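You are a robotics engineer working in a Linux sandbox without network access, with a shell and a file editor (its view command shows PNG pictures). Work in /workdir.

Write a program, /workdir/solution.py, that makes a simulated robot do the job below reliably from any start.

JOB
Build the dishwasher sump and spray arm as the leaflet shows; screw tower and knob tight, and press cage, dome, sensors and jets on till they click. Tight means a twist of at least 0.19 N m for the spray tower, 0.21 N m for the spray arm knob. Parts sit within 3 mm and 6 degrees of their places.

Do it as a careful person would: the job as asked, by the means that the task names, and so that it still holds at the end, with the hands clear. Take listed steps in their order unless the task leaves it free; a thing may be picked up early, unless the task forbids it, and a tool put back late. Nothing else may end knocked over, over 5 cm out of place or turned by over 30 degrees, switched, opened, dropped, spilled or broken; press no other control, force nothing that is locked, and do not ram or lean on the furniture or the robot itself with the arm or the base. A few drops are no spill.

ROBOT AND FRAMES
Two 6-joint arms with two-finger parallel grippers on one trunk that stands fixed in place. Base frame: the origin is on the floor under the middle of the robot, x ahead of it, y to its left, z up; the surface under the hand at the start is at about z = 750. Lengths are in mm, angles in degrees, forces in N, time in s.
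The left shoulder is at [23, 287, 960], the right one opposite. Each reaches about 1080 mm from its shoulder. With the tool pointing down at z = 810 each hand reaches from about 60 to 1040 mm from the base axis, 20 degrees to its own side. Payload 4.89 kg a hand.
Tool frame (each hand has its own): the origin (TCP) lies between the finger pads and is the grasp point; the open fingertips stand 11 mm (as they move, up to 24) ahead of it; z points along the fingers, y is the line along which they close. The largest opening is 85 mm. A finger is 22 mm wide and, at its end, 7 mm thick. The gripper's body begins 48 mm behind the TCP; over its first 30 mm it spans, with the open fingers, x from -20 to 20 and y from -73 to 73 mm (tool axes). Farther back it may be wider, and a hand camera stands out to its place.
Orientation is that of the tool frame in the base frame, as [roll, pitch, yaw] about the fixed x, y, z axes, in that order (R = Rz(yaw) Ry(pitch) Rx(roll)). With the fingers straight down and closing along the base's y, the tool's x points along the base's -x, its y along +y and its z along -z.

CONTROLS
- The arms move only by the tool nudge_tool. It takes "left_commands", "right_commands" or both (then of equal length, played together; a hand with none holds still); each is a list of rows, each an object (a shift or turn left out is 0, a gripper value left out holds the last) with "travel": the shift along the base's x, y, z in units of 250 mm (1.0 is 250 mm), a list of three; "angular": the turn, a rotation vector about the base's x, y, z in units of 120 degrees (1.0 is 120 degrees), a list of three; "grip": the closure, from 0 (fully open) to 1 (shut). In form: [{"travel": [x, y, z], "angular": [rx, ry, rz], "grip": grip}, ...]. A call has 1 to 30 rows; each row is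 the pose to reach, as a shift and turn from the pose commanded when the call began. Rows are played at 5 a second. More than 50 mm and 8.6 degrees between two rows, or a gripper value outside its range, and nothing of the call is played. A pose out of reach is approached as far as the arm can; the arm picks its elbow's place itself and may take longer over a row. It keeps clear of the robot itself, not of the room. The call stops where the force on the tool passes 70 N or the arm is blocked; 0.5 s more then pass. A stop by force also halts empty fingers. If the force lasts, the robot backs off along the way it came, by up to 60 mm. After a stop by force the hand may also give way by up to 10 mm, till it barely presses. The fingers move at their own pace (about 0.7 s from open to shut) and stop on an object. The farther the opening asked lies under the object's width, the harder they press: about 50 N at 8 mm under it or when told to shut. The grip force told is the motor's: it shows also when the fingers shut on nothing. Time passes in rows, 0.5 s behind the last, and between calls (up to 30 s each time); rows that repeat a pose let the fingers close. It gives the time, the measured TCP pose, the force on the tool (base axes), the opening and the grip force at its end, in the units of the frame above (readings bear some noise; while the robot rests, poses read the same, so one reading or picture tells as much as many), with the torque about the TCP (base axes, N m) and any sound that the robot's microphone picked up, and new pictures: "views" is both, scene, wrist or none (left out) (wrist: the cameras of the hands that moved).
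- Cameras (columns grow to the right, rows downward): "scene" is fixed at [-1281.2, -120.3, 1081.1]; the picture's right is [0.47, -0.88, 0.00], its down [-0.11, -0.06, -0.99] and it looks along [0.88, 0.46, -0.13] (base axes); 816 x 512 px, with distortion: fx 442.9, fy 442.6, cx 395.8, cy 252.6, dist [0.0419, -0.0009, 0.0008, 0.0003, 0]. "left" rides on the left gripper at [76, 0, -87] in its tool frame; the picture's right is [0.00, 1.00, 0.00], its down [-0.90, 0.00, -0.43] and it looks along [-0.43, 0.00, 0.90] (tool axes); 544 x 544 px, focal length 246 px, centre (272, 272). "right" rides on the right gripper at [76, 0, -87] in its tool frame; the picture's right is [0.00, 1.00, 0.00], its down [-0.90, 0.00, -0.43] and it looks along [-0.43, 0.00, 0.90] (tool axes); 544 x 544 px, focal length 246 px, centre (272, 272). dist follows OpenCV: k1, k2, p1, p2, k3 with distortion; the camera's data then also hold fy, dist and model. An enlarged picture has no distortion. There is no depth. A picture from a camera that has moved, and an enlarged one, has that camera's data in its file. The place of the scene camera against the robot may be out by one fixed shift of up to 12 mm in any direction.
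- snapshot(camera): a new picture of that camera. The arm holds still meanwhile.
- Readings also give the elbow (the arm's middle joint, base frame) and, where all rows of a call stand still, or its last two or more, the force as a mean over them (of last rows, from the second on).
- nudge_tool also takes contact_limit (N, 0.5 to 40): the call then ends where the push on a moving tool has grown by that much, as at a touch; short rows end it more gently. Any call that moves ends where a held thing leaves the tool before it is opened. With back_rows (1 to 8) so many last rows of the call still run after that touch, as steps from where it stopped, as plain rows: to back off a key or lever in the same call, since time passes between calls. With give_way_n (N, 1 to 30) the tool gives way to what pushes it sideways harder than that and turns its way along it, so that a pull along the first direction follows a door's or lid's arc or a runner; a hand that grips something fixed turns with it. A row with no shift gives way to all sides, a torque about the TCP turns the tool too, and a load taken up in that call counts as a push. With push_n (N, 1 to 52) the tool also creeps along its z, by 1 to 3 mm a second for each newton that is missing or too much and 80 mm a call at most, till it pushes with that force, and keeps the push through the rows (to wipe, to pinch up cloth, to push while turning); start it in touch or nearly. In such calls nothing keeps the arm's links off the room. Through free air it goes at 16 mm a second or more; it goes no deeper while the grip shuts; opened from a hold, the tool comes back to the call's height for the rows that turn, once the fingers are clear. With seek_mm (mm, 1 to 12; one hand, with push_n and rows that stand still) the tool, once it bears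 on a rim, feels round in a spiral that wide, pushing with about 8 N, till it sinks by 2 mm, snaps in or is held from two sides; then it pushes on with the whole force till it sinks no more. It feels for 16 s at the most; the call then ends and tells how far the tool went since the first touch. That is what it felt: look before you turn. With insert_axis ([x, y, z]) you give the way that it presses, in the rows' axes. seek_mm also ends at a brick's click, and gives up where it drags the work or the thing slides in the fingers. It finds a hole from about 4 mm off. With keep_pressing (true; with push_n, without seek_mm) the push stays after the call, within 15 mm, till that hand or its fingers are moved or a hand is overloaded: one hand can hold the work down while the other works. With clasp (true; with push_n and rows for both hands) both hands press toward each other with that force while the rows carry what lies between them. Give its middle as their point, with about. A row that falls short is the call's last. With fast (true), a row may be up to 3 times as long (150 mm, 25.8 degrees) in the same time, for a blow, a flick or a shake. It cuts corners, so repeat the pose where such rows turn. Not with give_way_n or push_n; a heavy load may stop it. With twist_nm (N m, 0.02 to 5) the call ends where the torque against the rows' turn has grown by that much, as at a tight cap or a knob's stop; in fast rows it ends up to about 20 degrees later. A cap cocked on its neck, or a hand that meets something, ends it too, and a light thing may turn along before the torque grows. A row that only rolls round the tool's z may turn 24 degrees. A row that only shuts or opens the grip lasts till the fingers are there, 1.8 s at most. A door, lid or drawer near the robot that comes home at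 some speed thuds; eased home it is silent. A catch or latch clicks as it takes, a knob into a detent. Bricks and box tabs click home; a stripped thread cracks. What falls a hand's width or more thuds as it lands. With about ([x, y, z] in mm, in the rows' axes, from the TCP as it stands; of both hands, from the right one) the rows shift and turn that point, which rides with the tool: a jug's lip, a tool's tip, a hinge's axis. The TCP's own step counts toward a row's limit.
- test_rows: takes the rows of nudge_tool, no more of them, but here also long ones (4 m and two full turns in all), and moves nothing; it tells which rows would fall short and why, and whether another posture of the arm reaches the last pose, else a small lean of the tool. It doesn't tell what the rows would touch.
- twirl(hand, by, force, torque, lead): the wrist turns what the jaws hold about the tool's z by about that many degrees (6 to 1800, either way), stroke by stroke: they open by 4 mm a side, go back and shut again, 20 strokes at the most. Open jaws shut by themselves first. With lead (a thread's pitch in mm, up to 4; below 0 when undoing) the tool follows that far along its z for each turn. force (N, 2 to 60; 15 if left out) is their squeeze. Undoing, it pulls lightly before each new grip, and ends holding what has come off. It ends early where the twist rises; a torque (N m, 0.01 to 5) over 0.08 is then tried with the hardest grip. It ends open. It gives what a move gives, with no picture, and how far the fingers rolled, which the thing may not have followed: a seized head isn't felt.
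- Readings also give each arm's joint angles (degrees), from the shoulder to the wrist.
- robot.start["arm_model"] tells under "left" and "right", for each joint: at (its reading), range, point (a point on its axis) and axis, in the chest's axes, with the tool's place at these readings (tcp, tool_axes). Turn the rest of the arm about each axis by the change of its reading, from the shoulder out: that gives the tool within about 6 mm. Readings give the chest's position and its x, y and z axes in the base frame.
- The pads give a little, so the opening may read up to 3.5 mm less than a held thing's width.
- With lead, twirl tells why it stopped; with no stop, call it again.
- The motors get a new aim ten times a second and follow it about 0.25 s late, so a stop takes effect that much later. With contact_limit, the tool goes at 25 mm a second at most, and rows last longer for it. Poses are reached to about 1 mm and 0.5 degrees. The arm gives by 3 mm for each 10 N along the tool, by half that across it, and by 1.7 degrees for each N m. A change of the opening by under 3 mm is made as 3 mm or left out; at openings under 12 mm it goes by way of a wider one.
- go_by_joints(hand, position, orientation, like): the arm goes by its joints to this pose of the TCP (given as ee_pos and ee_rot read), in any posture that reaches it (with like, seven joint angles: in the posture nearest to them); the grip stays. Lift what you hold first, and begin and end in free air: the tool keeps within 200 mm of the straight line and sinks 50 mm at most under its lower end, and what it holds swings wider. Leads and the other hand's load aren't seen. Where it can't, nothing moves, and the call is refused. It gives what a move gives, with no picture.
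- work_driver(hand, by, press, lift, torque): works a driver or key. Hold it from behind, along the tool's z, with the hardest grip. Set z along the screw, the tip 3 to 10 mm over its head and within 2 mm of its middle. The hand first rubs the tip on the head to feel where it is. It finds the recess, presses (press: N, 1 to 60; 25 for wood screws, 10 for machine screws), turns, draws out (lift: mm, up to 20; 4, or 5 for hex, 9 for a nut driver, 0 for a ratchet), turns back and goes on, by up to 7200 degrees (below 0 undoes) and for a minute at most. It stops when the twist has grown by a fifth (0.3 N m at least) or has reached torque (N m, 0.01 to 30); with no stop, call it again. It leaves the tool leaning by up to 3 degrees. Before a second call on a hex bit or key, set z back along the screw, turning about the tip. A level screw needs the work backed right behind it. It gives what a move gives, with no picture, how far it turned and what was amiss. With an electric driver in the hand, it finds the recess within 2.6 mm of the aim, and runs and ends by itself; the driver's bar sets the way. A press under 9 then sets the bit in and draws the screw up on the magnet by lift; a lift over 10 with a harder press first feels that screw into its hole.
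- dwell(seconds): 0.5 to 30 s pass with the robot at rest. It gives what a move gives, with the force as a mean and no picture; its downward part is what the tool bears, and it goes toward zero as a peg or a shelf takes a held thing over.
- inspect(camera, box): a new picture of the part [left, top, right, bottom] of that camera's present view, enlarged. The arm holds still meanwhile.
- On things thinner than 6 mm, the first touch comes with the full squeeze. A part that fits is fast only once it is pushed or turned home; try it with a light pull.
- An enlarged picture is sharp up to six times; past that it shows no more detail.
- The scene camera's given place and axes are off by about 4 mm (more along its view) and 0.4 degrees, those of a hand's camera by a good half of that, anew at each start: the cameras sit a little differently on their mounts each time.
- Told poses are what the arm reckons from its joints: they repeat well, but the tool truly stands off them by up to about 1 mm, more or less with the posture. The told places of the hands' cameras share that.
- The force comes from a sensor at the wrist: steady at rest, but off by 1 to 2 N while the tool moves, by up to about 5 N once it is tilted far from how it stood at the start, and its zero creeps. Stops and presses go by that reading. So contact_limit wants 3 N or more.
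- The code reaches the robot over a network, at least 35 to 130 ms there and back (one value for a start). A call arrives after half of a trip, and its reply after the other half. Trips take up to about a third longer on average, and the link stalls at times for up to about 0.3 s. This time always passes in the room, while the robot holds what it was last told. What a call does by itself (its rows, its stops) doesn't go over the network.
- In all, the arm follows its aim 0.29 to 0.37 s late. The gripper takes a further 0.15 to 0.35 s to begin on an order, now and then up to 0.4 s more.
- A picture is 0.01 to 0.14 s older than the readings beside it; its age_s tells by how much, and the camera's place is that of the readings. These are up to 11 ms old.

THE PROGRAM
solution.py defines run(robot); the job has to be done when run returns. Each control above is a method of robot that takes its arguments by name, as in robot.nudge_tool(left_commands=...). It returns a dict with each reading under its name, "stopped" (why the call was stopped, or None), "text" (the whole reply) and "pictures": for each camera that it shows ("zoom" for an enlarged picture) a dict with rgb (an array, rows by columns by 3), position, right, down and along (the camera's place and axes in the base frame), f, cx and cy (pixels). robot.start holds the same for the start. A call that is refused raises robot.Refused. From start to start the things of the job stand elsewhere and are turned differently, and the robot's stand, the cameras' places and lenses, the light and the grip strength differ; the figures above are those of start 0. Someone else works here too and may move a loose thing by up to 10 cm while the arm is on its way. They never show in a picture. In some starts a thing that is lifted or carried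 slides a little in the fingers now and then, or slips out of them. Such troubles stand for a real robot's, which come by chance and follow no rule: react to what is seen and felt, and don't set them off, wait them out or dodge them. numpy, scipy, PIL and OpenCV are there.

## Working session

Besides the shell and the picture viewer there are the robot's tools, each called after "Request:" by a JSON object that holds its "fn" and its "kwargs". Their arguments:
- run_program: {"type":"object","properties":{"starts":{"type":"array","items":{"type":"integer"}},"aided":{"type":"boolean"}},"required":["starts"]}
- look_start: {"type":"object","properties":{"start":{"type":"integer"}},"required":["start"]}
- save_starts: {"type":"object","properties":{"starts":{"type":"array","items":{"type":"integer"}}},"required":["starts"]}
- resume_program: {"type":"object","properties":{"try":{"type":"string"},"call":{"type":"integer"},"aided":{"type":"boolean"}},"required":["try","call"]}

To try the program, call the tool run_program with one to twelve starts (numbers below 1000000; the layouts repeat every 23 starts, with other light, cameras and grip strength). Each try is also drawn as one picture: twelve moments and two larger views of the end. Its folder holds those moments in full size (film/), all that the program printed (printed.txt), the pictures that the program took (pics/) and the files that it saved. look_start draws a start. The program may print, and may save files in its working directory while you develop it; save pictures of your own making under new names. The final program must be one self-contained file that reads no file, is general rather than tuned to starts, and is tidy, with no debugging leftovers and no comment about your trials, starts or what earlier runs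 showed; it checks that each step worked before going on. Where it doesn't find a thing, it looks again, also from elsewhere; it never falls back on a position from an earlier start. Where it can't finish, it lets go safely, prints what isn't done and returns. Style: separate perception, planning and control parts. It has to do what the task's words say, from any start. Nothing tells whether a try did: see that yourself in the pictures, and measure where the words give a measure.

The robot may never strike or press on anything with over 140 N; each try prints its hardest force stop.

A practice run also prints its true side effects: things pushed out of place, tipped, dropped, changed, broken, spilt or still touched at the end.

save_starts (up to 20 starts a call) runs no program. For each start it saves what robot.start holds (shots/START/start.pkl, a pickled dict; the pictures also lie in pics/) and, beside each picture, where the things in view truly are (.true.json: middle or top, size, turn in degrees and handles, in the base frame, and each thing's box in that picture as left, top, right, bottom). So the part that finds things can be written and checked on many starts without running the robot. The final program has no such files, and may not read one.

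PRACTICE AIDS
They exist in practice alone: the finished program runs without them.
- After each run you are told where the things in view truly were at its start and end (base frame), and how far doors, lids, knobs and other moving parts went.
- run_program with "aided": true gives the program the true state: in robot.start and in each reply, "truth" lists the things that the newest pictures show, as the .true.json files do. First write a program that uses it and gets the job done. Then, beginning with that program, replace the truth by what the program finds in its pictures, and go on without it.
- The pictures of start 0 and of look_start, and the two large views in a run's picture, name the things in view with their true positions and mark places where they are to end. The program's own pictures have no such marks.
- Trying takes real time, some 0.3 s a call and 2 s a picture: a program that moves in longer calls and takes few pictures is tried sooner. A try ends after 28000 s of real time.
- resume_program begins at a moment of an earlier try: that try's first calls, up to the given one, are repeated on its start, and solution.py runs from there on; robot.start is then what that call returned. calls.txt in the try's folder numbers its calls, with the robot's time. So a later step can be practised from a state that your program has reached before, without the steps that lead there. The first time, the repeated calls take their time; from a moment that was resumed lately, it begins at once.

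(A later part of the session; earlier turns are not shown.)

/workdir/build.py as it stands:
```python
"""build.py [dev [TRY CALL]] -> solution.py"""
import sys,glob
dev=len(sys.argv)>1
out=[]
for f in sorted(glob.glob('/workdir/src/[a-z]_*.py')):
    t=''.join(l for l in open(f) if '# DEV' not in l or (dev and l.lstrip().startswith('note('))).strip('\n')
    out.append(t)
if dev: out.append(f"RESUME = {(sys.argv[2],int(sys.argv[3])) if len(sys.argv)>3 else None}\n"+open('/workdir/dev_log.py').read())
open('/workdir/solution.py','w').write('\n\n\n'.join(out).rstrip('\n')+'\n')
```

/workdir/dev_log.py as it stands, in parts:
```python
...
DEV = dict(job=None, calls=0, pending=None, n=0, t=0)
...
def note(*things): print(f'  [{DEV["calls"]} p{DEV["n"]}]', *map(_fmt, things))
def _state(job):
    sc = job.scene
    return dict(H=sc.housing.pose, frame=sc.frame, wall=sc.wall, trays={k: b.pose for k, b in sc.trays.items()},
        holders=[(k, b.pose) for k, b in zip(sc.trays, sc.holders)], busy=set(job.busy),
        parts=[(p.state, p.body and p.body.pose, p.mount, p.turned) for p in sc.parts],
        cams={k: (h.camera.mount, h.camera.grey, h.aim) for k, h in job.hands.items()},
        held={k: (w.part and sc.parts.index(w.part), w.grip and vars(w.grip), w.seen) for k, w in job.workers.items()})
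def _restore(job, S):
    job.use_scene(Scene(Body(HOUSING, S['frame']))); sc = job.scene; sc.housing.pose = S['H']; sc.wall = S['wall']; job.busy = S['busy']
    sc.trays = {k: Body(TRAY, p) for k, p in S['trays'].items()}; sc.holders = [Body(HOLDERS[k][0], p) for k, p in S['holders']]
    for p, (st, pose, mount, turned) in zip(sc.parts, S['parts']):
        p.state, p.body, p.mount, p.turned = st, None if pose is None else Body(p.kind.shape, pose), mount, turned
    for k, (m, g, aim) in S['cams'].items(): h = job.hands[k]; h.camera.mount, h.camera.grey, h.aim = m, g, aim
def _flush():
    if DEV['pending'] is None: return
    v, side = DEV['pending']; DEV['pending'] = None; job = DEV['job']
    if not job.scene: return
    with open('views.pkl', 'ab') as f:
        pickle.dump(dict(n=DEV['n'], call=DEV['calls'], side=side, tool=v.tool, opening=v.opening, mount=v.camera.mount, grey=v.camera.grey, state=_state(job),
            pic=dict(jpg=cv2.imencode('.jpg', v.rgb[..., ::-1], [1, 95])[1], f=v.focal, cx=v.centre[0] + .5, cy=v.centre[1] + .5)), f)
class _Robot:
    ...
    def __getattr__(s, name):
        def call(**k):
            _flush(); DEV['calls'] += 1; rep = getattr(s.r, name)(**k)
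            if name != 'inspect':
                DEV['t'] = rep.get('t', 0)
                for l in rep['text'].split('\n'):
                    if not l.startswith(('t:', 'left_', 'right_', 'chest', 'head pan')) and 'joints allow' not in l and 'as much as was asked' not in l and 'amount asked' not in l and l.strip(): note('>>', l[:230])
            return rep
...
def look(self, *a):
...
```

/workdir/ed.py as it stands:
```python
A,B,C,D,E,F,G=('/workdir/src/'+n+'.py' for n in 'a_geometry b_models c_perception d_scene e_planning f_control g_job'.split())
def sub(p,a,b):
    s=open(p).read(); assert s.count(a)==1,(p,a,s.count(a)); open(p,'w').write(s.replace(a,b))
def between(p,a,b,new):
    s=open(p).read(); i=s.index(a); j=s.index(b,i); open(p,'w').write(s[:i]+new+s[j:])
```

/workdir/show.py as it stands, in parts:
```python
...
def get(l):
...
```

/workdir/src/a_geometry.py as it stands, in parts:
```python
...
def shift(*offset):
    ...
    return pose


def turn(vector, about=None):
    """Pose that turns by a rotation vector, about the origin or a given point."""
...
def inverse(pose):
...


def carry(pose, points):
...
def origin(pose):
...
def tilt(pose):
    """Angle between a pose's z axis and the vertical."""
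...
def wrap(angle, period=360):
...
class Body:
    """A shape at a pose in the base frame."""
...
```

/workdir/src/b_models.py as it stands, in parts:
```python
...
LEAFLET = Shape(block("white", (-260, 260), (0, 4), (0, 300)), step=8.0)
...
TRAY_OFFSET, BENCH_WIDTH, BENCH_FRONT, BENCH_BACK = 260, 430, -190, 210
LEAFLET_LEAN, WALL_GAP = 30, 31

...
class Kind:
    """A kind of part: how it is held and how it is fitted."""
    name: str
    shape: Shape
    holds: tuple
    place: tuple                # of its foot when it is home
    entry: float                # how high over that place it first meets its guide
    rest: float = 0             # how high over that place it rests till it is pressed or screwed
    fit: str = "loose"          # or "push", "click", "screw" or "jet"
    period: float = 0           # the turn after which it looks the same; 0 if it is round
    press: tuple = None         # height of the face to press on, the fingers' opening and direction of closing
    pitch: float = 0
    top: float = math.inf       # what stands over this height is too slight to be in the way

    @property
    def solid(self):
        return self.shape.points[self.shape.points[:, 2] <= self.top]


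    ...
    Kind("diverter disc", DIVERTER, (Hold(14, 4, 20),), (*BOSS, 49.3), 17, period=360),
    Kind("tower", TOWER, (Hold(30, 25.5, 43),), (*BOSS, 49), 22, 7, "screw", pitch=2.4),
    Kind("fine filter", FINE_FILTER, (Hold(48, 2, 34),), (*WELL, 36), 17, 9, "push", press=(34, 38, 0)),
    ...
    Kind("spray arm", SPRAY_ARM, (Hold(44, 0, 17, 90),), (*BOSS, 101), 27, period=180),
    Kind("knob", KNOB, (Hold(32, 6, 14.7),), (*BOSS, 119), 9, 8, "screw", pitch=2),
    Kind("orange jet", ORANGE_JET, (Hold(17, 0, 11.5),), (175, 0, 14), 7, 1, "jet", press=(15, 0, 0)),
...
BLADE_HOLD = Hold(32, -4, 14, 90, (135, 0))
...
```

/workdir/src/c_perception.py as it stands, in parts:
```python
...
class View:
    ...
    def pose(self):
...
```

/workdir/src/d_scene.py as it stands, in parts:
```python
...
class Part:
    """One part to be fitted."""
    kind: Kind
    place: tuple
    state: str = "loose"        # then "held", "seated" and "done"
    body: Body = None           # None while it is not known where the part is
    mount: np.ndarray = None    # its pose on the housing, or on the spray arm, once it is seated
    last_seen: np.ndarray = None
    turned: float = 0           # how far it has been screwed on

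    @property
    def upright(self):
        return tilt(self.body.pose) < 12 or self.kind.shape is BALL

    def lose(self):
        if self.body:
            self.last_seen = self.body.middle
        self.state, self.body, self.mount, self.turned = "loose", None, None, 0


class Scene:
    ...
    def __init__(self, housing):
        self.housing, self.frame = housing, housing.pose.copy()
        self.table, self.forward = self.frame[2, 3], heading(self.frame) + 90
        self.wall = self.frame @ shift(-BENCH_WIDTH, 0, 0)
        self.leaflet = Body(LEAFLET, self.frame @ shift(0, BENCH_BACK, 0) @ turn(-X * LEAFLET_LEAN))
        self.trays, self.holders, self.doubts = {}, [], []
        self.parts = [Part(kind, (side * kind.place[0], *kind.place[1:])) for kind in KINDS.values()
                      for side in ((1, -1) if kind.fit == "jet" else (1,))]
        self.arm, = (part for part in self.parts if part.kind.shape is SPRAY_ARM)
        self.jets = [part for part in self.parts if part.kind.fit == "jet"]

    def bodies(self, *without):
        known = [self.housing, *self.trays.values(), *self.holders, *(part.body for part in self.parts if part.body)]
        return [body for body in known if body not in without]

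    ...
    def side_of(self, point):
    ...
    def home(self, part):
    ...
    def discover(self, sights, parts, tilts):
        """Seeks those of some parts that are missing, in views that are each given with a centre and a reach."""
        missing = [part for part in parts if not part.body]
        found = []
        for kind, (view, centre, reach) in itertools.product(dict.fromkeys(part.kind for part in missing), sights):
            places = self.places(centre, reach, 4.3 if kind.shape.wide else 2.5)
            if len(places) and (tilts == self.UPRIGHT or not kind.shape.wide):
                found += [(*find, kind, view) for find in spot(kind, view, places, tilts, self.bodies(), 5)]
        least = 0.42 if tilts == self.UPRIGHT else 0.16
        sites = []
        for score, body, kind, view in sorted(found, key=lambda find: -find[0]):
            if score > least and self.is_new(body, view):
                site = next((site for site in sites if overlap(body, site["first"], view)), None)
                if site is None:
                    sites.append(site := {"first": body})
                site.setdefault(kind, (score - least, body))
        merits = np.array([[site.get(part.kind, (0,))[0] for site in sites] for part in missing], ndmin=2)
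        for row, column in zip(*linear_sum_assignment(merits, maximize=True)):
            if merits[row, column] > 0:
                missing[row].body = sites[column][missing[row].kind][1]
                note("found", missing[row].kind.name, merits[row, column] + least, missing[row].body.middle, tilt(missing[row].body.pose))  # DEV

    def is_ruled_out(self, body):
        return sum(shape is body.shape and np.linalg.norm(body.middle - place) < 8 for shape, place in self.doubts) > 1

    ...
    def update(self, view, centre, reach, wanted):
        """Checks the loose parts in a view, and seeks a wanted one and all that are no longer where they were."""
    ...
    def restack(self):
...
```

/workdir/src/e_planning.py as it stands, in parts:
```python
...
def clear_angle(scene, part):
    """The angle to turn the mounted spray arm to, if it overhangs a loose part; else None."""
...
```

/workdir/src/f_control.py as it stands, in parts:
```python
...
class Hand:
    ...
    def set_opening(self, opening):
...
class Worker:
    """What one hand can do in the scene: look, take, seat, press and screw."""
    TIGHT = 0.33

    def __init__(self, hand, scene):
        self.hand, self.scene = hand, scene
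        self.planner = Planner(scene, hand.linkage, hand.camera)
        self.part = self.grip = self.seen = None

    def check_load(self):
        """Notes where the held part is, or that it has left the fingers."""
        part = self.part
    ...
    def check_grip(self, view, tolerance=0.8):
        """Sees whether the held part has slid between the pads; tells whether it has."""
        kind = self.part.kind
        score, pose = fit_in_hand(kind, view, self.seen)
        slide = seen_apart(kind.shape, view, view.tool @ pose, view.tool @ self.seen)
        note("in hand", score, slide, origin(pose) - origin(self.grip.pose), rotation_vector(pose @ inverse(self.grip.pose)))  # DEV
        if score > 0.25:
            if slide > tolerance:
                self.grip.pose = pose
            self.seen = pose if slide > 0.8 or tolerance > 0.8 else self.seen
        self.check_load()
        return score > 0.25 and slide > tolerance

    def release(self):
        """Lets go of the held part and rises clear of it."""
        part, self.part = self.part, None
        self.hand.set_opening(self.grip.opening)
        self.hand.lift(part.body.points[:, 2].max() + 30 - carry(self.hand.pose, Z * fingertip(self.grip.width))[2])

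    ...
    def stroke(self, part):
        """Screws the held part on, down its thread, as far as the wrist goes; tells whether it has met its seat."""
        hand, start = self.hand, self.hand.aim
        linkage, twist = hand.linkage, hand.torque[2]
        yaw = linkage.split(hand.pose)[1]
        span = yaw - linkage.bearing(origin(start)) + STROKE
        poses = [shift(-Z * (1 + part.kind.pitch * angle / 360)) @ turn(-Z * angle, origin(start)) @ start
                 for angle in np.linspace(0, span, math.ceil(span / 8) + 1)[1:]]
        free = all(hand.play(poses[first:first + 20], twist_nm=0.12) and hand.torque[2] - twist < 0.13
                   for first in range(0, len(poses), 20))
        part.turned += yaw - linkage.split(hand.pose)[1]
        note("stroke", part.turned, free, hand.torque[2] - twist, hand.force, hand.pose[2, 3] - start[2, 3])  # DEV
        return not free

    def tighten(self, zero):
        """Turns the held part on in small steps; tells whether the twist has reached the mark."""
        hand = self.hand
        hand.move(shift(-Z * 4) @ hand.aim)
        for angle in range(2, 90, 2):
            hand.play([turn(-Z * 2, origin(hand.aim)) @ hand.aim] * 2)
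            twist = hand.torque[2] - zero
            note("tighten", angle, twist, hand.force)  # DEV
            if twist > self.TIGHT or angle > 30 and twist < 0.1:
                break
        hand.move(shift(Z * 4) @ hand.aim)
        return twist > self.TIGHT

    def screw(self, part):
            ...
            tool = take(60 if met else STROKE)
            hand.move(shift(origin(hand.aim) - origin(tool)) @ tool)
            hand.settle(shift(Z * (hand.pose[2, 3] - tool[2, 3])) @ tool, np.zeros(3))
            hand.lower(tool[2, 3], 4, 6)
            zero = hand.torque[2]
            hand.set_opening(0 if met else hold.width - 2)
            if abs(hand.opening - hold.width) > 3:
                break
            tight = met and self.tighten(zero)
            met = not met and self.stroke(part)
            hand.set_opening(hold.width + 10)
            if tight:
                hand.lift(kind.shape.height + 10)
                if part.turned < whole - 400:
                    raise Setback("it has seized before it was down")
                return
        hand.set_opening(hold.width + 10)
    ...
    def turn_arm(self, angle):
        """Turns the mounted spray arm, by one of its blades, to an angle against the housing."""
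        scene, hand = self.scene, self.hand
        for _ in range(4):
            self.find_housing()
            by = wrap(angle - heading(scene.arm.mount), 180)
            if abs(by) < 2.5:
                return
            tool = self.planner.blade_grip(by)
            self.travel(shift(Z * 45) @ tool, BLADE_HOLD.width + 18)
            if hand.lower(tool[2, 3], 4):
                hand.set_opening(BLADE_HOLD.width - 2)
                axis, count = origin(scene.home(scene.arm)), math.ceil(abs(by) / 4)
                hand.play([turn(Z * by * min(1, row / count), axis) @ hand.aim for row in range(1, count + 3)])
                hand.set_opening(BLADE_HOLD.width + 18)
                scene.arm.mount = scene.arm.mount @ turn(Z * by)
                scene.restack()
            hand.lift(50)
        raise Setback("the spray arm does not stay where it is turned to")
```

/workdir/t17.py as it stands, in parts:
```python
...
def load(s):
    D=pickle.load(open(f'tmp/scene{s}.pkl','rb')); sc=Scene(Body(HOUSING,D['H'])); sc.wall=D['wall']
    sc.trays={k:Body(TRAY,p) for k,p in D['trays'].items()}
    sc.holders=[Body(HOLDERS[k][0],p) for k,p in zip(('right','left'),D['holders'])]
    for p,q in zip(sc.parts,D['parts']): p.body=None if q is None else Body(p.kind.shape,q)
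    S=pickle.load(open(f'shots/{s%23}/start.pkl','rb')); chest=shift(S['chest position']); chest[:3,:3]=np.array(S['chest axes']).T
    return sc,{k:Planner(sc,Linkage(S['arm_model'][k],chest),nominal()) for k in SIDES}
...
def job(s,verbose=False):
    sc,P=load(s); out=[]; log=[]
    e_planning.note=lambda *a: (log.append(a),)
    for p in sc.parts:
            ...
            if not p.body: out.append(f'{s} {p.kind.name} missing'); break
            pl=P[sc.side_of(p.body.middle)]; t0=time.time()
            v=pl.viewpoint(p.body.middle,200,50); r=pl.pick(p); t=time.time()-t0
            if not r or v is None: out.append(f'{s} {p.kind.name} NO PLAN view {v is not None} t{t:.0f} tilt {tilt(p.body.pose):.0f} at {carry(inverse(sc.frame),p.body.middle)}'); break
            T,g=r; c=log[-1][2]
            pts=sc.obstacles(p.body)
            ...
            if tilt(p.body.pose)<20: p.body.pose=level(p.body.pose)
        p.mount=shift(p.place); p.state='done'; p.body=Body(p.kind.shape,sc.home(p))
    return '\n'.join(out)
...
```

Request:
{"fn": "resume_program", "kwargs": {"try": "020_start2", "call": 437, "aided": true}}

```text
start 2: the program ran to its end; ended at 904 s after 63 calls; force stops 0; side effects: none; picture: runs/022_start2/film.png
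truly, at the start (base frame, mm): sump housing middle [600.0, 57.0, 784.0], turned -138.0 degrees; check ball middle [902.0, 283.0, 767.0], turned 74.0 degrees; overfill float middle [716.0, 272.0, 768.0], turned -75.0 degrees; sump screen middle [840.0, 187.0, 765.0], turned -45.0 degrees; diverter disc middle [320.0, -136.0, 769.0], turned -135.0 degrees; fine filter middle [481.0, -184.0, 775.0], turned -135.0 degrees; coarse filter middle [423.0, -242.0, 782.0], turned -135.0 degrees; arm bearing ring middle [457.0, -95.0, 762.0], turned -135.0 degrees; lower spray arm middle [722.0, -77.0, 761.0], turned -134.0 degrees; ball cage middle [768.0, 312.0, 770.0], turned -135.0 degrees; float dome middle [682.0, 226.0, 775.0], turned -135.0 degrees; turbidity sensor middle [430.0, -20.0, 773.0], turned -135.0 degrees; heat sensor middle [373.0, -76.0, 770.0], turned -135.0 degrees; spray tower middle [539.0, -126.0, 797.0], turned -135.0 degrees; spray arm knob middle [372.0, -191.0, 766.0], turned -20.0 degrees; blue spray jet middle [731.0, 348.0, 757.0], turned -56.0 degrees
truly, at the end (base frame, mm): sump housing middle [600.0, 57.0, 784.0], turned -138.0 degrees; sump screen middle [587.0, 70.0, 793.0], turned -137.0 degrees; fine filter middle [562.0, 98.0, 803.0], turned -135.0 degrees; coarse filter middle [563.0, 98.0, 814.0], turned 42.0 degrees; arm bearing ring middle [615.0, 40.0, 847.0], turned -135.0 degrees; lower spray arm middle [722.0, -77.0, 761.0], turned -134.0 degrees; ball cage middle [677.0, 73.0, 806.0], turned -135.0 degrees; float dome middle [637.0, 120.0, 808.0], turned -166.0 degrees; turbidity sensor middle [576.0, -19.0, 804.0], turned -138.0 degrees; heat sensor middle [533.0, 23.0, 800.0], turned -137.0 degrees; spray tower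 middle [614.0, 40.0, 839.0], turned 96.0 degrees; spray arm knob middle [372.0, -191.0, 766.0], turned -20.0 degrees; blue spray jet middle [731.0, 348.0, 757.0], turned -56.0 degrees; blue spray jet middle [796.0, 273.0, 765.0], turned 1.0 degrees; orange spray jet middle [738.0, 207.0, 765.0], turned 61.0 degrees; orange spray jet middle [825.0, 334.0, 765.0], turned 131.0 degrees
== bearing ring call 438 t 0 cpu 0
  [440 p1] grip bearing ring 1.10 (42 -47.59 0.00 [ 0.   0.  25.1])
  [444 p2] home in 0.76 [-0.4  0.1  0. ] 0.00
  [451 p3] home in 0.63 [-0.   0.1  0. ] 0.00
  [452 p3] gripped 29.90 30 [0.4 0.3 1.5]
  [453 p4] in hand 0.67 0.06 [-0.1  0.1  0.1] [-0.1 -0.1 -0. ]
  [456 p5] housing 0.65 [-0.3  0.1  0. ] -137.69
  [458 p6] in hand 0.76 0.01 [-0.2  0.1  0.2] [-0.1 -0.  -0. ]
  [458 p6] housing 0.66 [-0.1 -0.   0. ] -137.73
  [465 p6] inserted 0.20 0 [-0.2 -0.1  3.5]
  [468 p7] housing 0.58 [0.3 0.  0. ] -137.79
  [468 p7] seated 0.61 [0.2 0.2 0. ] -0.00
== spray arm call 468 t 840.3 cpu 3
  [470 p8] grip spray arm inf None
  [470 p8] grip spray arm inf None
spray arm: there is no room for the fingers; looking again
  [473 p9] grip spray arm inf None
  [473 p9] grip spray arm inf None
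spray arm: there is no room for the fingers; looking again
  [476 p10] grip spray arm inf None
  [476 p10] grip spray arm inf None
spray arm: there is no room for the fingers; looking again
  [479 p11] grip spray arm inf None
  [479 p11] grip spray arm inf None
spray arm: there is no room for the fingers; looking again
  [482 p12] grip spray arm inf None
  [482 p12] grip spray arm inf None
spray arm: there is no room for the fingers; looking again
  [485 p13] grip spray arm inf None
  [485 p13] grip spray arm inf None
spray arm: there is no room for the fingers; looking again
  [488 p14] grip spray arm inf None
  [488 p14] grip spray arm inf None
spray arm: there is no room for the fingers; looking again
  [491 p15] grip spray arm inf None
  [491 p15] grip spray arm inf None
spray arm: there is no room for the fingers; looking again
  [494 p16] grip spray arm inf None
  [494 p16] grip spray arm inf None
spray arm: there is no room for the fingers; looking again
  [497 p17] grip spray arm inf None
  [497 p17] grip spray arm inf None
spray arm: there is no room for the fingers; looking again
Stopped: spray arm went wrong 10 times.
Not done: spray arm, knob, orange jet, orange jet, blue jet, blue jet.
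calls 500 t 903.5 cpu 24
```

```bash
cd /workdir && export OMP_NUM_THREADS=1 OPENBLAS_NUM_THREADS=1 && python3 - <<'EOF'
from ed import *
sub(D,'''        self.leaflet = Body(LEAFLET, self.frame @ shift(0, BENCH_BACK, 0) @ turn(-X * LEAFLET_LEAN))
''','''        self.back = BENCH_BACK
''')
sub(D,'''    def bodies(self, *without):''','''    @property
    def leaflet(self):
        return Body(LEAFLET, self.frame @ shift(Y * self.back) @ turn(-X * LEAFLET_LEAN))

    def bodies(self, *without):''')
sub(D,'''                note("found", missing[row].kind.name, merits[row, column] + least, missing[row].body.middle, tilt(missing[row].body.pose))  # DEV
''','''                note("found", missing[row].kind.name, merits[row, column] + least, missing[row].body.middle, tilt(missing[row].body.pose))  # DEV
        if self.arm in missing and self.arm.body:
            self.back = max(self.back, carry(inverse(self.frame), self.arm.body.middle)[1] + LEAFLET_GAP)
''')
sub(B,'LEAFLET_LEAN, WALL_GAP = 30, 31','LEAFLET_LEAN, LEAFLET_GAP, WALL_GAP = 30, 52, 31')
sub('dev_log.py',"wall=sc.wall, trays","wall=sc.wall, back=sc.back, trays")
sub('dev_log.py',"    for k, (m, g, aim) in S['cams']","    sc.back = S.get('back') or carry(inverse(sc.frame), sc.arm.body.middle)[1] + LEAFLET_GAP\n    for k, (m, g, aim) in S['cams']")
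sub('t17.py',"    S=pickle.load(open(f'shots","    sc.back=max(sc.back,carry(inverse(sc.frame),sc.arm.body.middle)[1]+LEAFLET_GAP)\n    S=pickle.load(open(f'shots")
sub('t17.py',"            pl=P[sc.side_of(p.body.middle)]; t0=time.time()\n","""            pl=P[sc.side_of(p.body.middle)]; t0=time.time()
            a=clear_angle(sc,p)
            if a is not None: sc.arm.mount=shift(sc.arm.place)@turn(Z*a); sc.restack(); out.append(f'{s} {p.kind.name} arm to {a}')
""")
sub('t17.py',"p.body=Body(p.kind.shape,sc.home(p))","p.body=Body(p.kind.shape,sc.home(p))")
EOF
python3 build.py dev 020_start2 437; (timeout 1500 python3 t16.py > tmp/t16.txt; timeout 1500 python3 t17.py > tmp/t17.txt) > /dev/null 2>&1 &
sleep 1
```

```text
(no output)
```

Request:
{"fn": "resume_program", "kwargs": {"try": "020_start2", "call": 437, "aided": true}}

```text
start 2: the program ran to its end; ended at 1404 s after 322 calls; force stops 0; side effects: none; picture: runs/023_start2/film.png
truly, at the start (base frame, mm): sump housing middle [600.0, 57.0, 784.0], turned -138.0 degrees; check ball middle [902.0, 283.0, 767.0], turned 74.0 degrees; overfill float middle [716.0, 272.0, 768.0], turned -75.0 degrees; sump screen middle [840.0, 187.0, 765.0], turned -45.0 degrees; diverter disc middle [320.0, -136.0, 769.0], turned -135.0 degrees; fine filter middle [481.0, -184.0, 775.0], turned -135.0 degrees; coarse filter middle [423.0, -242.0, 782.0], turned -135.0 degrees; arm bearing ring middle [457.0, -95.0, 762.0], turned -135.0 degrees; lower spray arm middle [722.0, -77.0, 761.0], turned -134.0 degrees; ball cage middle [768.0, 312.0, 770.0], turned -135.0 degrees; float dome middle [682.0, 226.0, 775.0], turned -135.0 degrees; turbidity sensor middle [430.0, -20.0, 773.0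], turned -135.0 degrees; heat sensor middle [373.0, -76.0, 770.0], turned -135.0 degrees; spray tower middle [539.0, -126.0, 797.0], turned -135.0 degrees; spray arm knob middle [372.0, -191.0, 766.0], turned -20.0 degrees; blue spray jet middle [731.0, 348.0, 757.0], turned -56.0 degrees
truly, at the end (base frame, mm): sump housing middle [597.0, 58.0, 784.0], turned -141.0 degrees; sump screen middle [586.0, 72.0, 793.0], turned -140.0 degrees; fine filter middle [562.0, 101.0, 803.0], turned -138.0 degrees; coarse filter middle [562.0, 100.0, 814.0], turned 40.0 degrees; lower spray arm middle [612.0, 40.0, 862.0], turned 39.0 degrees; ball cage middle [675.0, 70.0, 806.0], turned -138.0 degrees; float dome middle [637.0, 119.0, 808.0], turned -169.0 degrees; turbidity sensor middle [570.0, -16.0, 804.0], turned -141.0 degrees; heat sensor middle [529.0, 28.0, 800.0], turned -140.0 degrees; spray tower middle [611.0, 41.0, 839.0], turned 107.0 degrees; spray arm knob middle [611.0, 41.0, 877.0], turned -174.0 degrees; blue spray jet middle [686.0, 100.0, 873.0], turned 31.0 degrees; blue spray jet middle [538.0, -19.0, 873.0], turned -92.0 degrees; orange spray jet middle [476.0, -70.0, 873.0], turned -31.0 degrees; orange spray jet middle [748.0, 151.0, 873.0], turned -113.0 degrees; filter parts board middle [431.0, -134.0, 757.0], turned -135.0 degrees
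t 0.46 (29 -47.59 0.00 [ 0.  -0.  25.8])
  [667 p41] home in 0.84 [-0.1 -0.3  0. ] 0.00
  [674 p42] home in 0.66 [ 0. -0.  0.] 0.00
  [675 p42] gripped 16.70 17 [ 0.9 -0.4 -0.3]
  [676 p43] in hand 0.52 0.11 [ 1.1 -0.  -1.4] [ 0.   0.4 -0. ]
  [680 p44] arm 0.49 [ -0.5   0.1 -18.7] [ 0.3 -0.6  0.1]
  [682 p45] in hand 0.67 0.06 [ 1.5 -0.  -1.9] [ 0.   0.9 -0. ]
  [682 p45] arm 0.56 [ -0.5   0.1 -18.6] [ 0.2 -1.   0.2]
  [688 p45] inserted 3.90 0.08 [ 1.7 -0.6 -0.6]
  [689 p45] pushed 0.80 0.08 [1.  0.1 1.8]
  [692 p46] arm 0.69 [ -0.5  -0.1 -18.3] [ 0.2 -1.1  0.3]
  [692 p46] seated 0.88 [0. 0. 0.] 0.00
== blue jet call 692 t 1246.2 cpu 19
  [695 p47] grip blue jet 2.05 (29 -47.59 0.00 [-8.   0.  25.8])
  [697 p48] home in 0.76 [ 0.1 -0.2  0. ] -0.00
  [700 p49] home in 0.67 [ 0.1 -0.1  0. ] -0.00
  [701 p49] gripped 16.70 17 [ 1.1 -0.4 -0.1]
  [702 p50] in hand 0.48 0.10 [ 1.1 -0.  -1.3] [ 0.   0.3 -0. ]
  [705 p51] arm 0.44 [ -0.5   0.4 -19. ] [ 0.4 -0.6  0.2]
  [707 p52] in hand 0.73 0.12 [ 1.6 -0.1 -1.9] [-0.   0.6 -0. ]
  [707 p52] arm 0.38 [ -0.5   0.2 -19. ] [ 0.5 -0.5  0.2]
  [709 p52] inserted 0.90 0 [ 1.4 -0.6  1. ]
  [712 p53] arm 0.58 [ -0.8   0.4 -18.9] [ 0.4 -0.3  0.3]
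  [712 p53] seated 0.83 [-0.2 -0.3  0. ] -0.00
== pressing the jets call 712 t 1276.5 cpu 20
  [714 p54] housing 0.60 [-0.2 -0.1  0. ] -140.42
  [714 p54] arm 0.65 [  0.    0.1 -18.8] [0.5 0.2 0.6]
  [724 p55] housing 0.62 [0.3 0.4 0. ] -140.60
  [724 p55] arm 0.59 [-0.   0.2  0. ] [0.4 0.6 0.7]
  [732 p55] jets [0.4 0.6] 0 (906.30 905.30)
  [733 p55] jets [3.2 4.4] 0 (905.40 905.10)
  [734 p55] jets [7.5 9.1] 0 (905.20 904.90)
  [735 p55] jets [12.8 15.7] 0 (905.10 904.40)
  [736 p55] >> heard: snap
  [736 p55] jets [16.7 19.1] 1 (904.90 903.60)
  [737 p55] jets [20.9 24.9] 1 (904.90 903.40)
  [738 p55] >> heard: snap
  [738 p55] jets [25.4 29.7] 2 (903.70 903.40)
== pressing the jets call 739 t 1342.4 cpu 27
  [743 p56] housing 0.61 [ 0. -0.  0.] -140.53
  [743 p56] arm 0.62 [-0.   0.2 -0.1] [ 0.3  0.5 -0.1]
  [747 p56] jets [0.5 0.5] 0 (905.20 905.60)
  [748 p56] jets [5.3 6.2] 0 (905.10 905.40)
  [749 p56] jets [ 9.5 10.5] 0 (904.90 905.10)
  [750 p56] jets [13.5 16.8] 0 (904.70 904.80)
  [751 p56] >> heard: snap, snap
  [751 p56] jets [17.7 19. ] 2 (903.90 903.90)
== setting the spray arm straight call 754 t 1388.8 cpu 30
  [756 p57] housing 0.62 [ 0.1 -0.5  0. ] -140.51
  [756 p57] arm 0.63 [ 0.2  0.  -0.5] [ 0.1  0.4 -0.2]
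All parts are fitted.
calls 759 t 1404.4 cpu 34
```

```bash
cd /workdir && sed -n '12,125p' runs/023_start2/printed.txt | cut -c1-170; ls runs/023_start2 runs/023_start2/film
```

```text
  [468 p7] seated 0.61 [ 0.1 -0.   0. ] -0.00
== spray arm call 468 t 840.5 cpu 2
  [470 p8] grip spray arm 1.17 (56 -133.66 0.00 [-0.  -0.  23.4])
  [474 p9] home in 0.63 [0.7 0.1 0. ] -0.02
  [477 p10] home in 0.61 [ 0.6 -0.6  0. ] 0.42
  [478 p10] gripped 44.00 44 [0.4 0.2 0.6]
  [479 p11] in hand 0.64 0.61 [ 0.8 -0.  -1.4] [ 0.  -0.3 -0.3]
  [483 p12] housing 0.51 [-0.1  0.3  0. ] -138.03
  [485 p13] in hand 0.62 0.61 [ 1.5  0.3 -1.6] [-0.1  0.8 -0.3]
  [485 p13] housing 0.44 [ 0.  -0.2  0. ] -137.91
  [487 p13] inserted -0.10 0 [ 0.4 -0.2  0.3]
  [490 p14] arm 0.64 [ 0.  -0.2  0.9] [0.  0.  0.2]
  [490 p14] seated 0.63 [ 0.  0. -0.] 0.09
== knob call 490 t 879.6 cpu 4
  [492 p15] grip knob 0.00 (44 -47.59 0.00 [ 0.  -0.  29.8])
  [496 p16] home in 0.74 [-0.5  0.2  0. ] 0.00
  [503 p17] home in 0.78 [ 0.2 -0.   0. ] 0.00
  [504 p17] gripped 31.70 32 [0.5 0.2 0.8]
  [505 p18] in hand 0.80 0.12 [-0.8  0.   1. ] [ 0.  -0.5  0. ]
  [509 p19] housing 0.58 [-0.   0.2  0. ] -137.81
  [511 p20] in hand 0.82 0.06 [-0.6  0.   0.8] [ 0.  -0.1 -0. ]
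  [511 p20] housing 0.52 [ 0.5 -0.3  0. ] -138.10
  [517 p20] inserted 8.10 0 [0.8 0.9 0.6]
  [519 p20] stroke 300.10 True 0.01 [0.8 3.5 3.2] -1.90
  [522 p21] housing 0.60 [-0.4  0.5  0. ] -137.41
  [522 p21] seated 0.78 [-0.3 -0.2  0. ] -0.00
  [537 p21] stroke 600.40 True 0.03 [ 0.3 -0.4  3.4] -1.92
  [549 p21] stroke 900.40 True 0.03 [ 0.7 -0.2  3.6] -2.01
  [557 p21] stroke 1200.60 True 0.04 [0.7 0.1 3.5] -1.73
  [565 p21] stroke 1456.20 False -0.11 [0.7 0.3 1.3] -2.19
  [577 p21] tighten 2 0.10 [-1.6 -1.3  8.2]
  [578 p21] tighten 4 0.15 [-1.4 -1.4  7.9]
  [579 p21] tighten 6 0.19 [-1.9 -1.1  7.6]
  [580 p21] tighten 8 0.27 [-1.7 -1.4  8.3]
  [581 p21] tighten 10 0.28 [-1.2 -1.3  8.4]
  [582 p21] tighten 12 0.30 [-1.1 -1.3  8.4]
  [583 p21] tighten 14 0.30 [-1.2 -1.5  8.3]
  [584 p21] tighten 16 0.36 [-1.5 -1.2  8.6]
== orange jet call 587 t 1071.6 cpu 6
  [592 p22] housing 0.56 [ 0.8 -0.2  0. ] -137.91
  [592 p22] arm 0.61 [-0.2  0.1 -6.2] [ 0.1 -0.3  0.2]
  [602 p23] housing 0.60 [-2.4  0.9  0. ] -139.58
  [602 p23] arm 0.61 [ -0.1  -0.  -17.2] [ 0.1 -0.5  0. ]
  [610 p24] housing 0.63 [-0.5  0.4  0. ] -140.45
  [610 p24] arm 0.63 [ -0.3   0.  -19.2] [ 0.  -0.4  0.1]
  [612 p25] grip orange jet 0.43 (29 -47.59 0.00 [ 0.   0.  25.8])
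  [616 p26] home in 0.75 [ 0.2 -0.3  0. ] 0.00
  [623 p27] home in 0.61 [-0.2 -0.   0. ] 0.00
  [624 p27] gripped 16.70 17 [ 1.  -0.4 -0.3]
  [625 p28] in hand 0.40 0.21 [ 0.9 -0.  -1.5] [0.  0.7 0. ]
  [629 p29] arm 0.61 [ -0.4  -0.1 -18.8] [-0.2 -0.4  0.1]
  [631 p30] in hand 0.46 0.05 [ 1.2 -0.1 -1.9] [0. 1. 0.]
  [631 p30] arm 0.69 [ -0.6  -1.6 -18.8] [ 0.1 -0.4  0.1]
  [633 p31] in hand 0.45 0.05 [ 1.2 -0.1 -1.8] [ 0.   1.1 -0. ]
  [633 p31] arm 0.68 [ -0.7  -1.8 -18.9] [ 0.2 -0.4  0.2]
  [639 p31] inserted -1.90 0 [ 0.7 -1.   0. ]
  [642 p32] arm 0.80 [ -0.4  -0.4 -18.7] [-0.2 -0.4  0.2]
  [642 p32] seated 0.71 [0. 0. 0.] 0.00
== orange jet call 642 t 1175.2 cpu 17
  [645 p33] grip orange jet 1.45 (29 -77.59 0.00 [ 4.   0.  25.8])
  [647 p34] home in 0.74 [-0.2 -0.   0. ] -0.00
  [650 p35] home in 0.43 [ 0. -0.  0.] -0.00
  [651 p35] gripped 16.70 17 [ 0.9 -0.7 -0.2]
  [652 p36] in hand 0.45 0.15 [ 0.8 -0.  -1.3] [ 0.   0.5 -0. ]
  [656 p37] arm 0.60 [ -0.4   0.  -19. ] [-0.  -0.4  0.1]
  [658 p38] in hand 0.69 0.06 [ 1.3 -0.1 -2. ] [-0.   0.8 -0. ]
  [658 p38] arm 0.51 [ -0.4  -0.  -19. ] [-0.  -0.4  0.1]
  [660 p38] inserted 1.03 0 [ 1.7 -1.   1.3]
  [663 p39] arm 0.53 [ -0.4   0.6 -19.1] [ 0.1 -0.5  0.2]
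  [663 p39] seated 0.73 [-0.  0.  0.] 0.00
== blue jet call 663 t 1206.2 cpu 18
  [665 p40] grip blue jet 0.46 (29 -47.59 0.00 [ 0.  -0.  25.8])
  [667 p41] home in 0.84 [-0.1 -0.3  0. ] 0.00
  [674 p42] home in 0.66 [ 0. -0.  0.] 0.00
  [675 p42] gripped 16.70 17 [ 0.9 -0.4 -0.3]
  [676 p43] in hand 0.52 0.11 [ 1.1 -0.  -1.4] [ 0.   0.4 -0. ]
  [680 p44] arm 0.49 [ -0.5   0.1 -18.7] [ 0.3 -0.6  0.1]
  [682 p45] in hand 0.67 0.06 [ 1.5 -0.  -1.9] [ 0.   0.9 -0. ]
  [682 p45] arm 0.56 [ -0.5   0.1 -18.6] [ 0.2 -1.   0.2]
  [688 p45] inserted 3.90 0.08 [ 1.7 -0.6 -0.6]
  [689 p45] pushed 0.80 0.08 [1.  0.1 1.8]
  [692 p46] arm 0.69 [ -0.5  -0.1 -18.3] [ 0.2 -1.1  0.3]
  [692 p46] seated 0.88 [0. 0. 0.] 0.00
== blue jet call 692 t 1246.2 cpu 19
  [695 p47] grip blue jet 2.05 (29 -47.59 0.00 [-8.   0.  25.8])
  [697 p48] home in 0.76 [ 0.1 -0.2  0. ] -0.00
  [700 p49] home in 0.67 [ 0.1 -0.1  0. ] -0.00
  [701 p49] gripped 16.70 17 [ 1.1 -0.4 -0.1]
  [702 p50] in hand 0.48 0.10 [ 1.1 -0.  -1.3] [ 0.   0.3 -0. ]
  [705 p51] arm 0.44 [ -0.5   0.4 -19. ] [ 0.4 -0.6  0.2]
  [707 p52] in hand 0.73 0.12 [ 1.6 -0.1 -1.9] [-0.   0.6 -0. ]
  [707 p52] arm 0.38 [ -0.5   0.2 -19. ] [ 0.5 -0.5  0.2]
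  [709 p52] inserted 0.90 0 [ 1.4 -0.6  1. ]
  [712 p53] arm 0.58 [ -0.8   0.4 -18.9] [ 0.4 -0.3  0.3]
  [712 p53] seated 0.83 [-0.2 -0.3  0. ] -0.00
== pressing the jets call 712 t 1276.5 cpu 20
  [714 p54] housing 0.60 [-0.2 -0.1  0. ] -140.42
  [714 p54] arm 0.65 [  0.    0.1 -18.8] [0.5 0.2 0.6]
  [724 p55] housing 0.62 [0.3 0.4 0. ] -140.60
  [724 p55] arm 0.59 [-0.   0.2  0. ] [0.4 0.6 0.7]
  [732 p55] jets [0.4 0.6] 0 (906.30 905.30)
  [733 p55] jets [3.2 4.4] 0 (905.40 905.10)
  [734 p55] jets [7.5 9.1] 0 (905.20 904.90)
  [735 p55] jets [12.8 15.7] 0 (905.10 904.40)
  [736 p55] >> heard: snap
  [736 p55] jets [16.7 19.1] 1 (904.90 903.60)
  [737 p55] jets [20.9 24.9] 1 (904.90 903.40)
  [738 p55] >> heard: snap
  [738 p55] jets [25.4 29.7] 2 (903.70 903.40)
== pressing the jets call 739 t 1342.4 cpu 27
  [743 p56] housing 0.61 [ 0. -0.  0.] -140.53
  [743 p56] arm 0.62 [-0.   0.2 -0.1] [ 0.3  0.5 -0.1]
  [747 p56] jets [0.5 0.5] 0 (905.20 905.60)
  [748 p56] jets [5.3 6.2] 0 (905.10 905.40)
runs/023_start2:
calls.txt
film
film.png
pics
printed.txt
solution.py
start.pkl
state438.pkl
state468.pkl
state490.pkl
state587.pkl
state642.pkl
state663.pkl
state692.pkl
state712.pkl
state739.pkl
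state754.pkl
views.pkl

runs/023_start2/film:
00_796s.png
01_838s.png
02_884s.png
03_932s.png
04_981s.png
05_1033s.png
06_1088s.png
07_1145s.png
08_1206s.png
09_1271s.png
10_1342s.png
11_1404s.png
```

View /workdir/runs/023_start2/film.png

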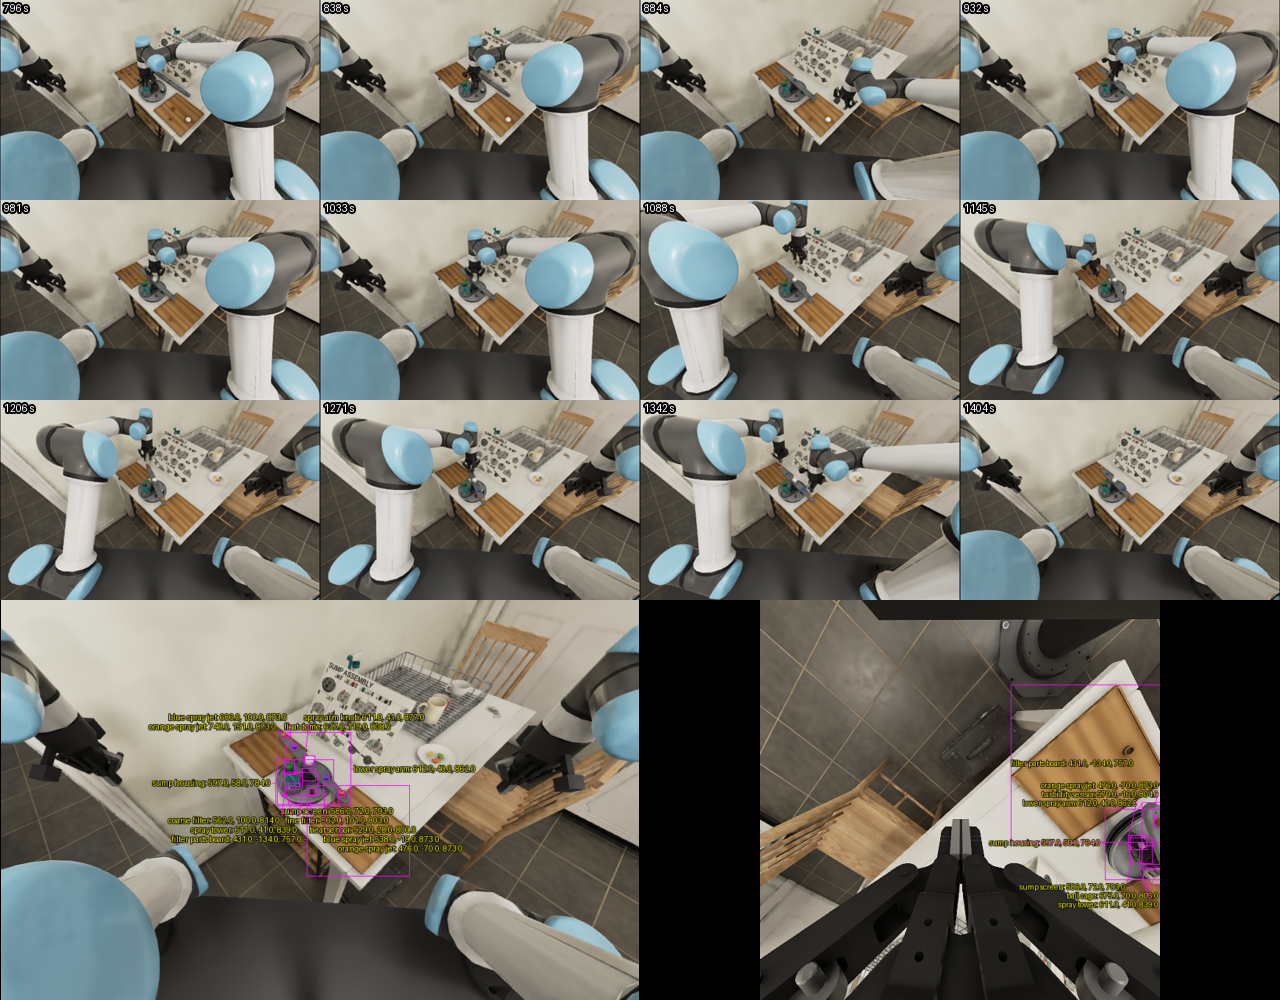

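```bash
cd /workdir && export OMP_NUM_THREADS=1 OPENBLAS_NUM_THREADS=1
head -3 runs/023_start2/calls.txt; tail -2 runs/023_start2/calls.txt | cut -c1-200; python3 - <<'EOF'
from ed import *
sub('dev_log.py',"            if name != 'inspect':\n","""            if 'truth' in rep:
                DEV['truth'] = rep['truth']; T = {t['name']: t for t in rep['truth']}; h = T.get('sump housing'); DEV['h'] = h = h or DEV.get('h')
                ys = {n[-5:]: round(wrap(T[n]['yaw'] - h['yaw'])) for n in ('spray tower', 'spray arm knob', 'lower spray arm') if h and n in T and T[n]['centre'][2] > 830}
                if any(DEV.setdefault('ys', {}).get(k) != v for k, v in ys.items()): DEV['ys'].update(ys); note('TRUE', ys, h['yaw'])
            if name != 'inspect':
""")
sub('dev_log.py',"state=_state(job),","state=_state(job), truth=DEV.get('truth'),")
sub(B,"    pitch: float = 0\n","    pitch: float = 0\n    twist: float = 0            # to screw it to, in N m\n")
sub(B,'"screw", pitch=2.4)','"screw", pitch=2.4, twist=0.46)')
sub(B,'"screw", pitch=2)','"screw", pitch=2, twist=0.31)')
sub(F,"    TIGHT = 0.33\n","")
sub(F,"def tighten(self, zero):","def tighten(self, zero, mark):")
sub(F,"if twist > self.TIGHT or angle","if twist > mark or angle")
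sub(F,"return twist > self.TIGHT","return twist > mark")
sub(F,"self.tighten(zero)","self.tighten(zero, kind.twist)")
sub(F,'''            note("tighten", angle, twist, hand.force)  # DEV
''','''            note("tighten", angle, twist, hand.force, hand.look(origin(hand.pose), 120) and "")  # DEV
''')
sub(F,'''        note("stroke", part.turned, free, hand.torque[2] - twist, hand.force, hand.pose[2, 3] - start[2, 3])  # DEV''','''        note("stroke", part.turned, free, hand.torque[2] - twist, hand.force, hand.pose[2, 3] - start[2, 3], hand.look(origin(hand.pose), 120) and "")  # DEV''')
sub(F,'''                hand.set_opening(BLADE_HOLD.width + 18)
''','''                note("turned", by, hand.force, hand.torque * 100)  # DEV
                hand.set_opening(BLADE_HOLD.width + 18)
''')
between(F,'''        if score > 0.25:
            if slide > tolerance:''','    def release(','''        slid = score > 0.25 and slide > tolerance
        if slid:
            self.grip.pose = pose @ inverse(self.seen) @ self.grip.pose
        if slid or score > 0.25 and self.seen is self.grip.pose:
            self.seen = pose
        self.check_load()
        return slid

''')
EOF
python3 build.py dev 020_start2 293; cat tmp/t16.txt | sed 's/np.float64//g' | cut -c1-220
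```

```text
1 5.1 s nudge_tool
2 9.9 s nudge_tool
3 10.8 s nudge_tool
758 1402.8 s nudge_tool
759 1404.4 s nudge_tool
92 t4 26 10 bad [('heat sensor', 'missing')] low [('spray arm', (0.59), 0), ('fine filter', (0.54), 0)]
93 t4 24 9 bad [('heat sensor', 'missing')] low [('spray arm', (0.56), 0), ('fine filter', (0.52), 0), ('orange jet', (0.54), 0)]
94 t4 25 0 bad [] low [('spray arm', (0.62), 0), ('heat sensor', (0.48), 0), ('fine filter', (0.52), 0)]
95 t4 27 10 bad [] low [('spray arm', (0.62), 0), ('fine filter', (0.52), 0), ('heat sensor', (0.2), 105)]
96 t4 24 8 bad [('heat sensor', 'missing')] low [('spray arm', (0.6), 0), ('fine filter', (0.54), 0)]
97 t4 24 9 bad [] low [('spray arm', (0.61), 0), ('fine filter', (0.5), 0), ('orange jet', (0.46), 0), ('heat sensor', (0.39), 93)]
98 t4 24 8 bad [('heat sensor', 3.4, 92), ('fine filter', 3.0, 0), ('coarse filter', 4.3, 0), ('spray arm', 3.2, 0)] low [('spray arm', (0.58), 0), ('tower', (0.54), 0), ('fine filter', (0.52), 0), ('heat sensor', (0.36)
99 t4 24 10 bad [] low [('spray arm', (0.61), 0), ('fine filter', (0.53), 0), ('heat sensor', (0.24), 92)]
100 t4 23 9 bad [('heat sensor', 4.0, 91)] low [('spray arm', (0.58), 0), ('fine filter', (0.46), 0), ('heat sensor', (0.17), 91)]
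101 t4 25 0 bad [] low [('spray arm', (0.6), 0), ('heat sensor', (0.48), 0)]
102 t4 23 9 bad [('heat sensor', 139.9, 180)] low [('spray arm', (0.62), 0), ('heat sensor', (0.16), 180)]
103 t4 23 20 bad [('heat sensor', 3.8, 89)] low [('spray arm', (0.51), 0), ('fine filter', (0.46), 0), ('heat sensor', (0.24), 89), ('tower', (0.48), 111)]
104 t4 25 7 bad [] low [('spray arm', (0.64), 0), ('heat sensor', (0.21), 99)]
105 t4 25 9 bad [] low [('spray arm', (0.62), 0), ('fine filter', (0.52), 0), ('heat sensor', (0.35), 91)]
106 t4 25 10 bad [('heat sensor', 3.3, 92)] low [('spray arm', (0.65), 0), ('fine filter', (0.54), 0), ('heat sensor', (0.25), 92)]
107 t4 25 11 bad [] low [('spray arm', (0.6), 0), ('fine filter', (0.44), 0), ('heat sensor', (0.38), 89)]
108 t3 25 8 bad [] low [('spray arm', (0.6), 0), ('tower', (0.53), 0), ('fine filter', (0.51), 0), ('heat sensor', (0.33), 92)]
109 t3 24 10 bad [] low [('spray arm', (0.56), 0), ('tower', (0.49), 0), ('fine filter', (0.52), 0), ('heat sensor', (0.26), 115)]
110 t4 24 8 bad [] low [('spray arm', (0.63), 0), ('tower', (0.55), 0), ('fine filter', (0.47), 0), ('heat sensor', (0.35), 91)]
111 t3 24 7 bad [] low [('spray arm', (0.61), 0), ('heat sensor', (0.31), 91)]
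112 t3 24 9 bad [] low [('spray arm', (0.61), 0), ('fine filter', (0.47), 0), ('heat sensor', (0.5), 114)]
113 t4 25 8 bad [('heat sensor', 3.0, 87)] low [('spray arm', (0.62), 0), ('tower', (0.55), 0), ('fine filter', (0.52), 0), ('heat sensor', (0.25), 87)]
114 t4 24 0 bad [] low [('spray arm', (0.61), 0), ('heat sensor', (0.45), 0), ('tower', (0.54), 0)]
```

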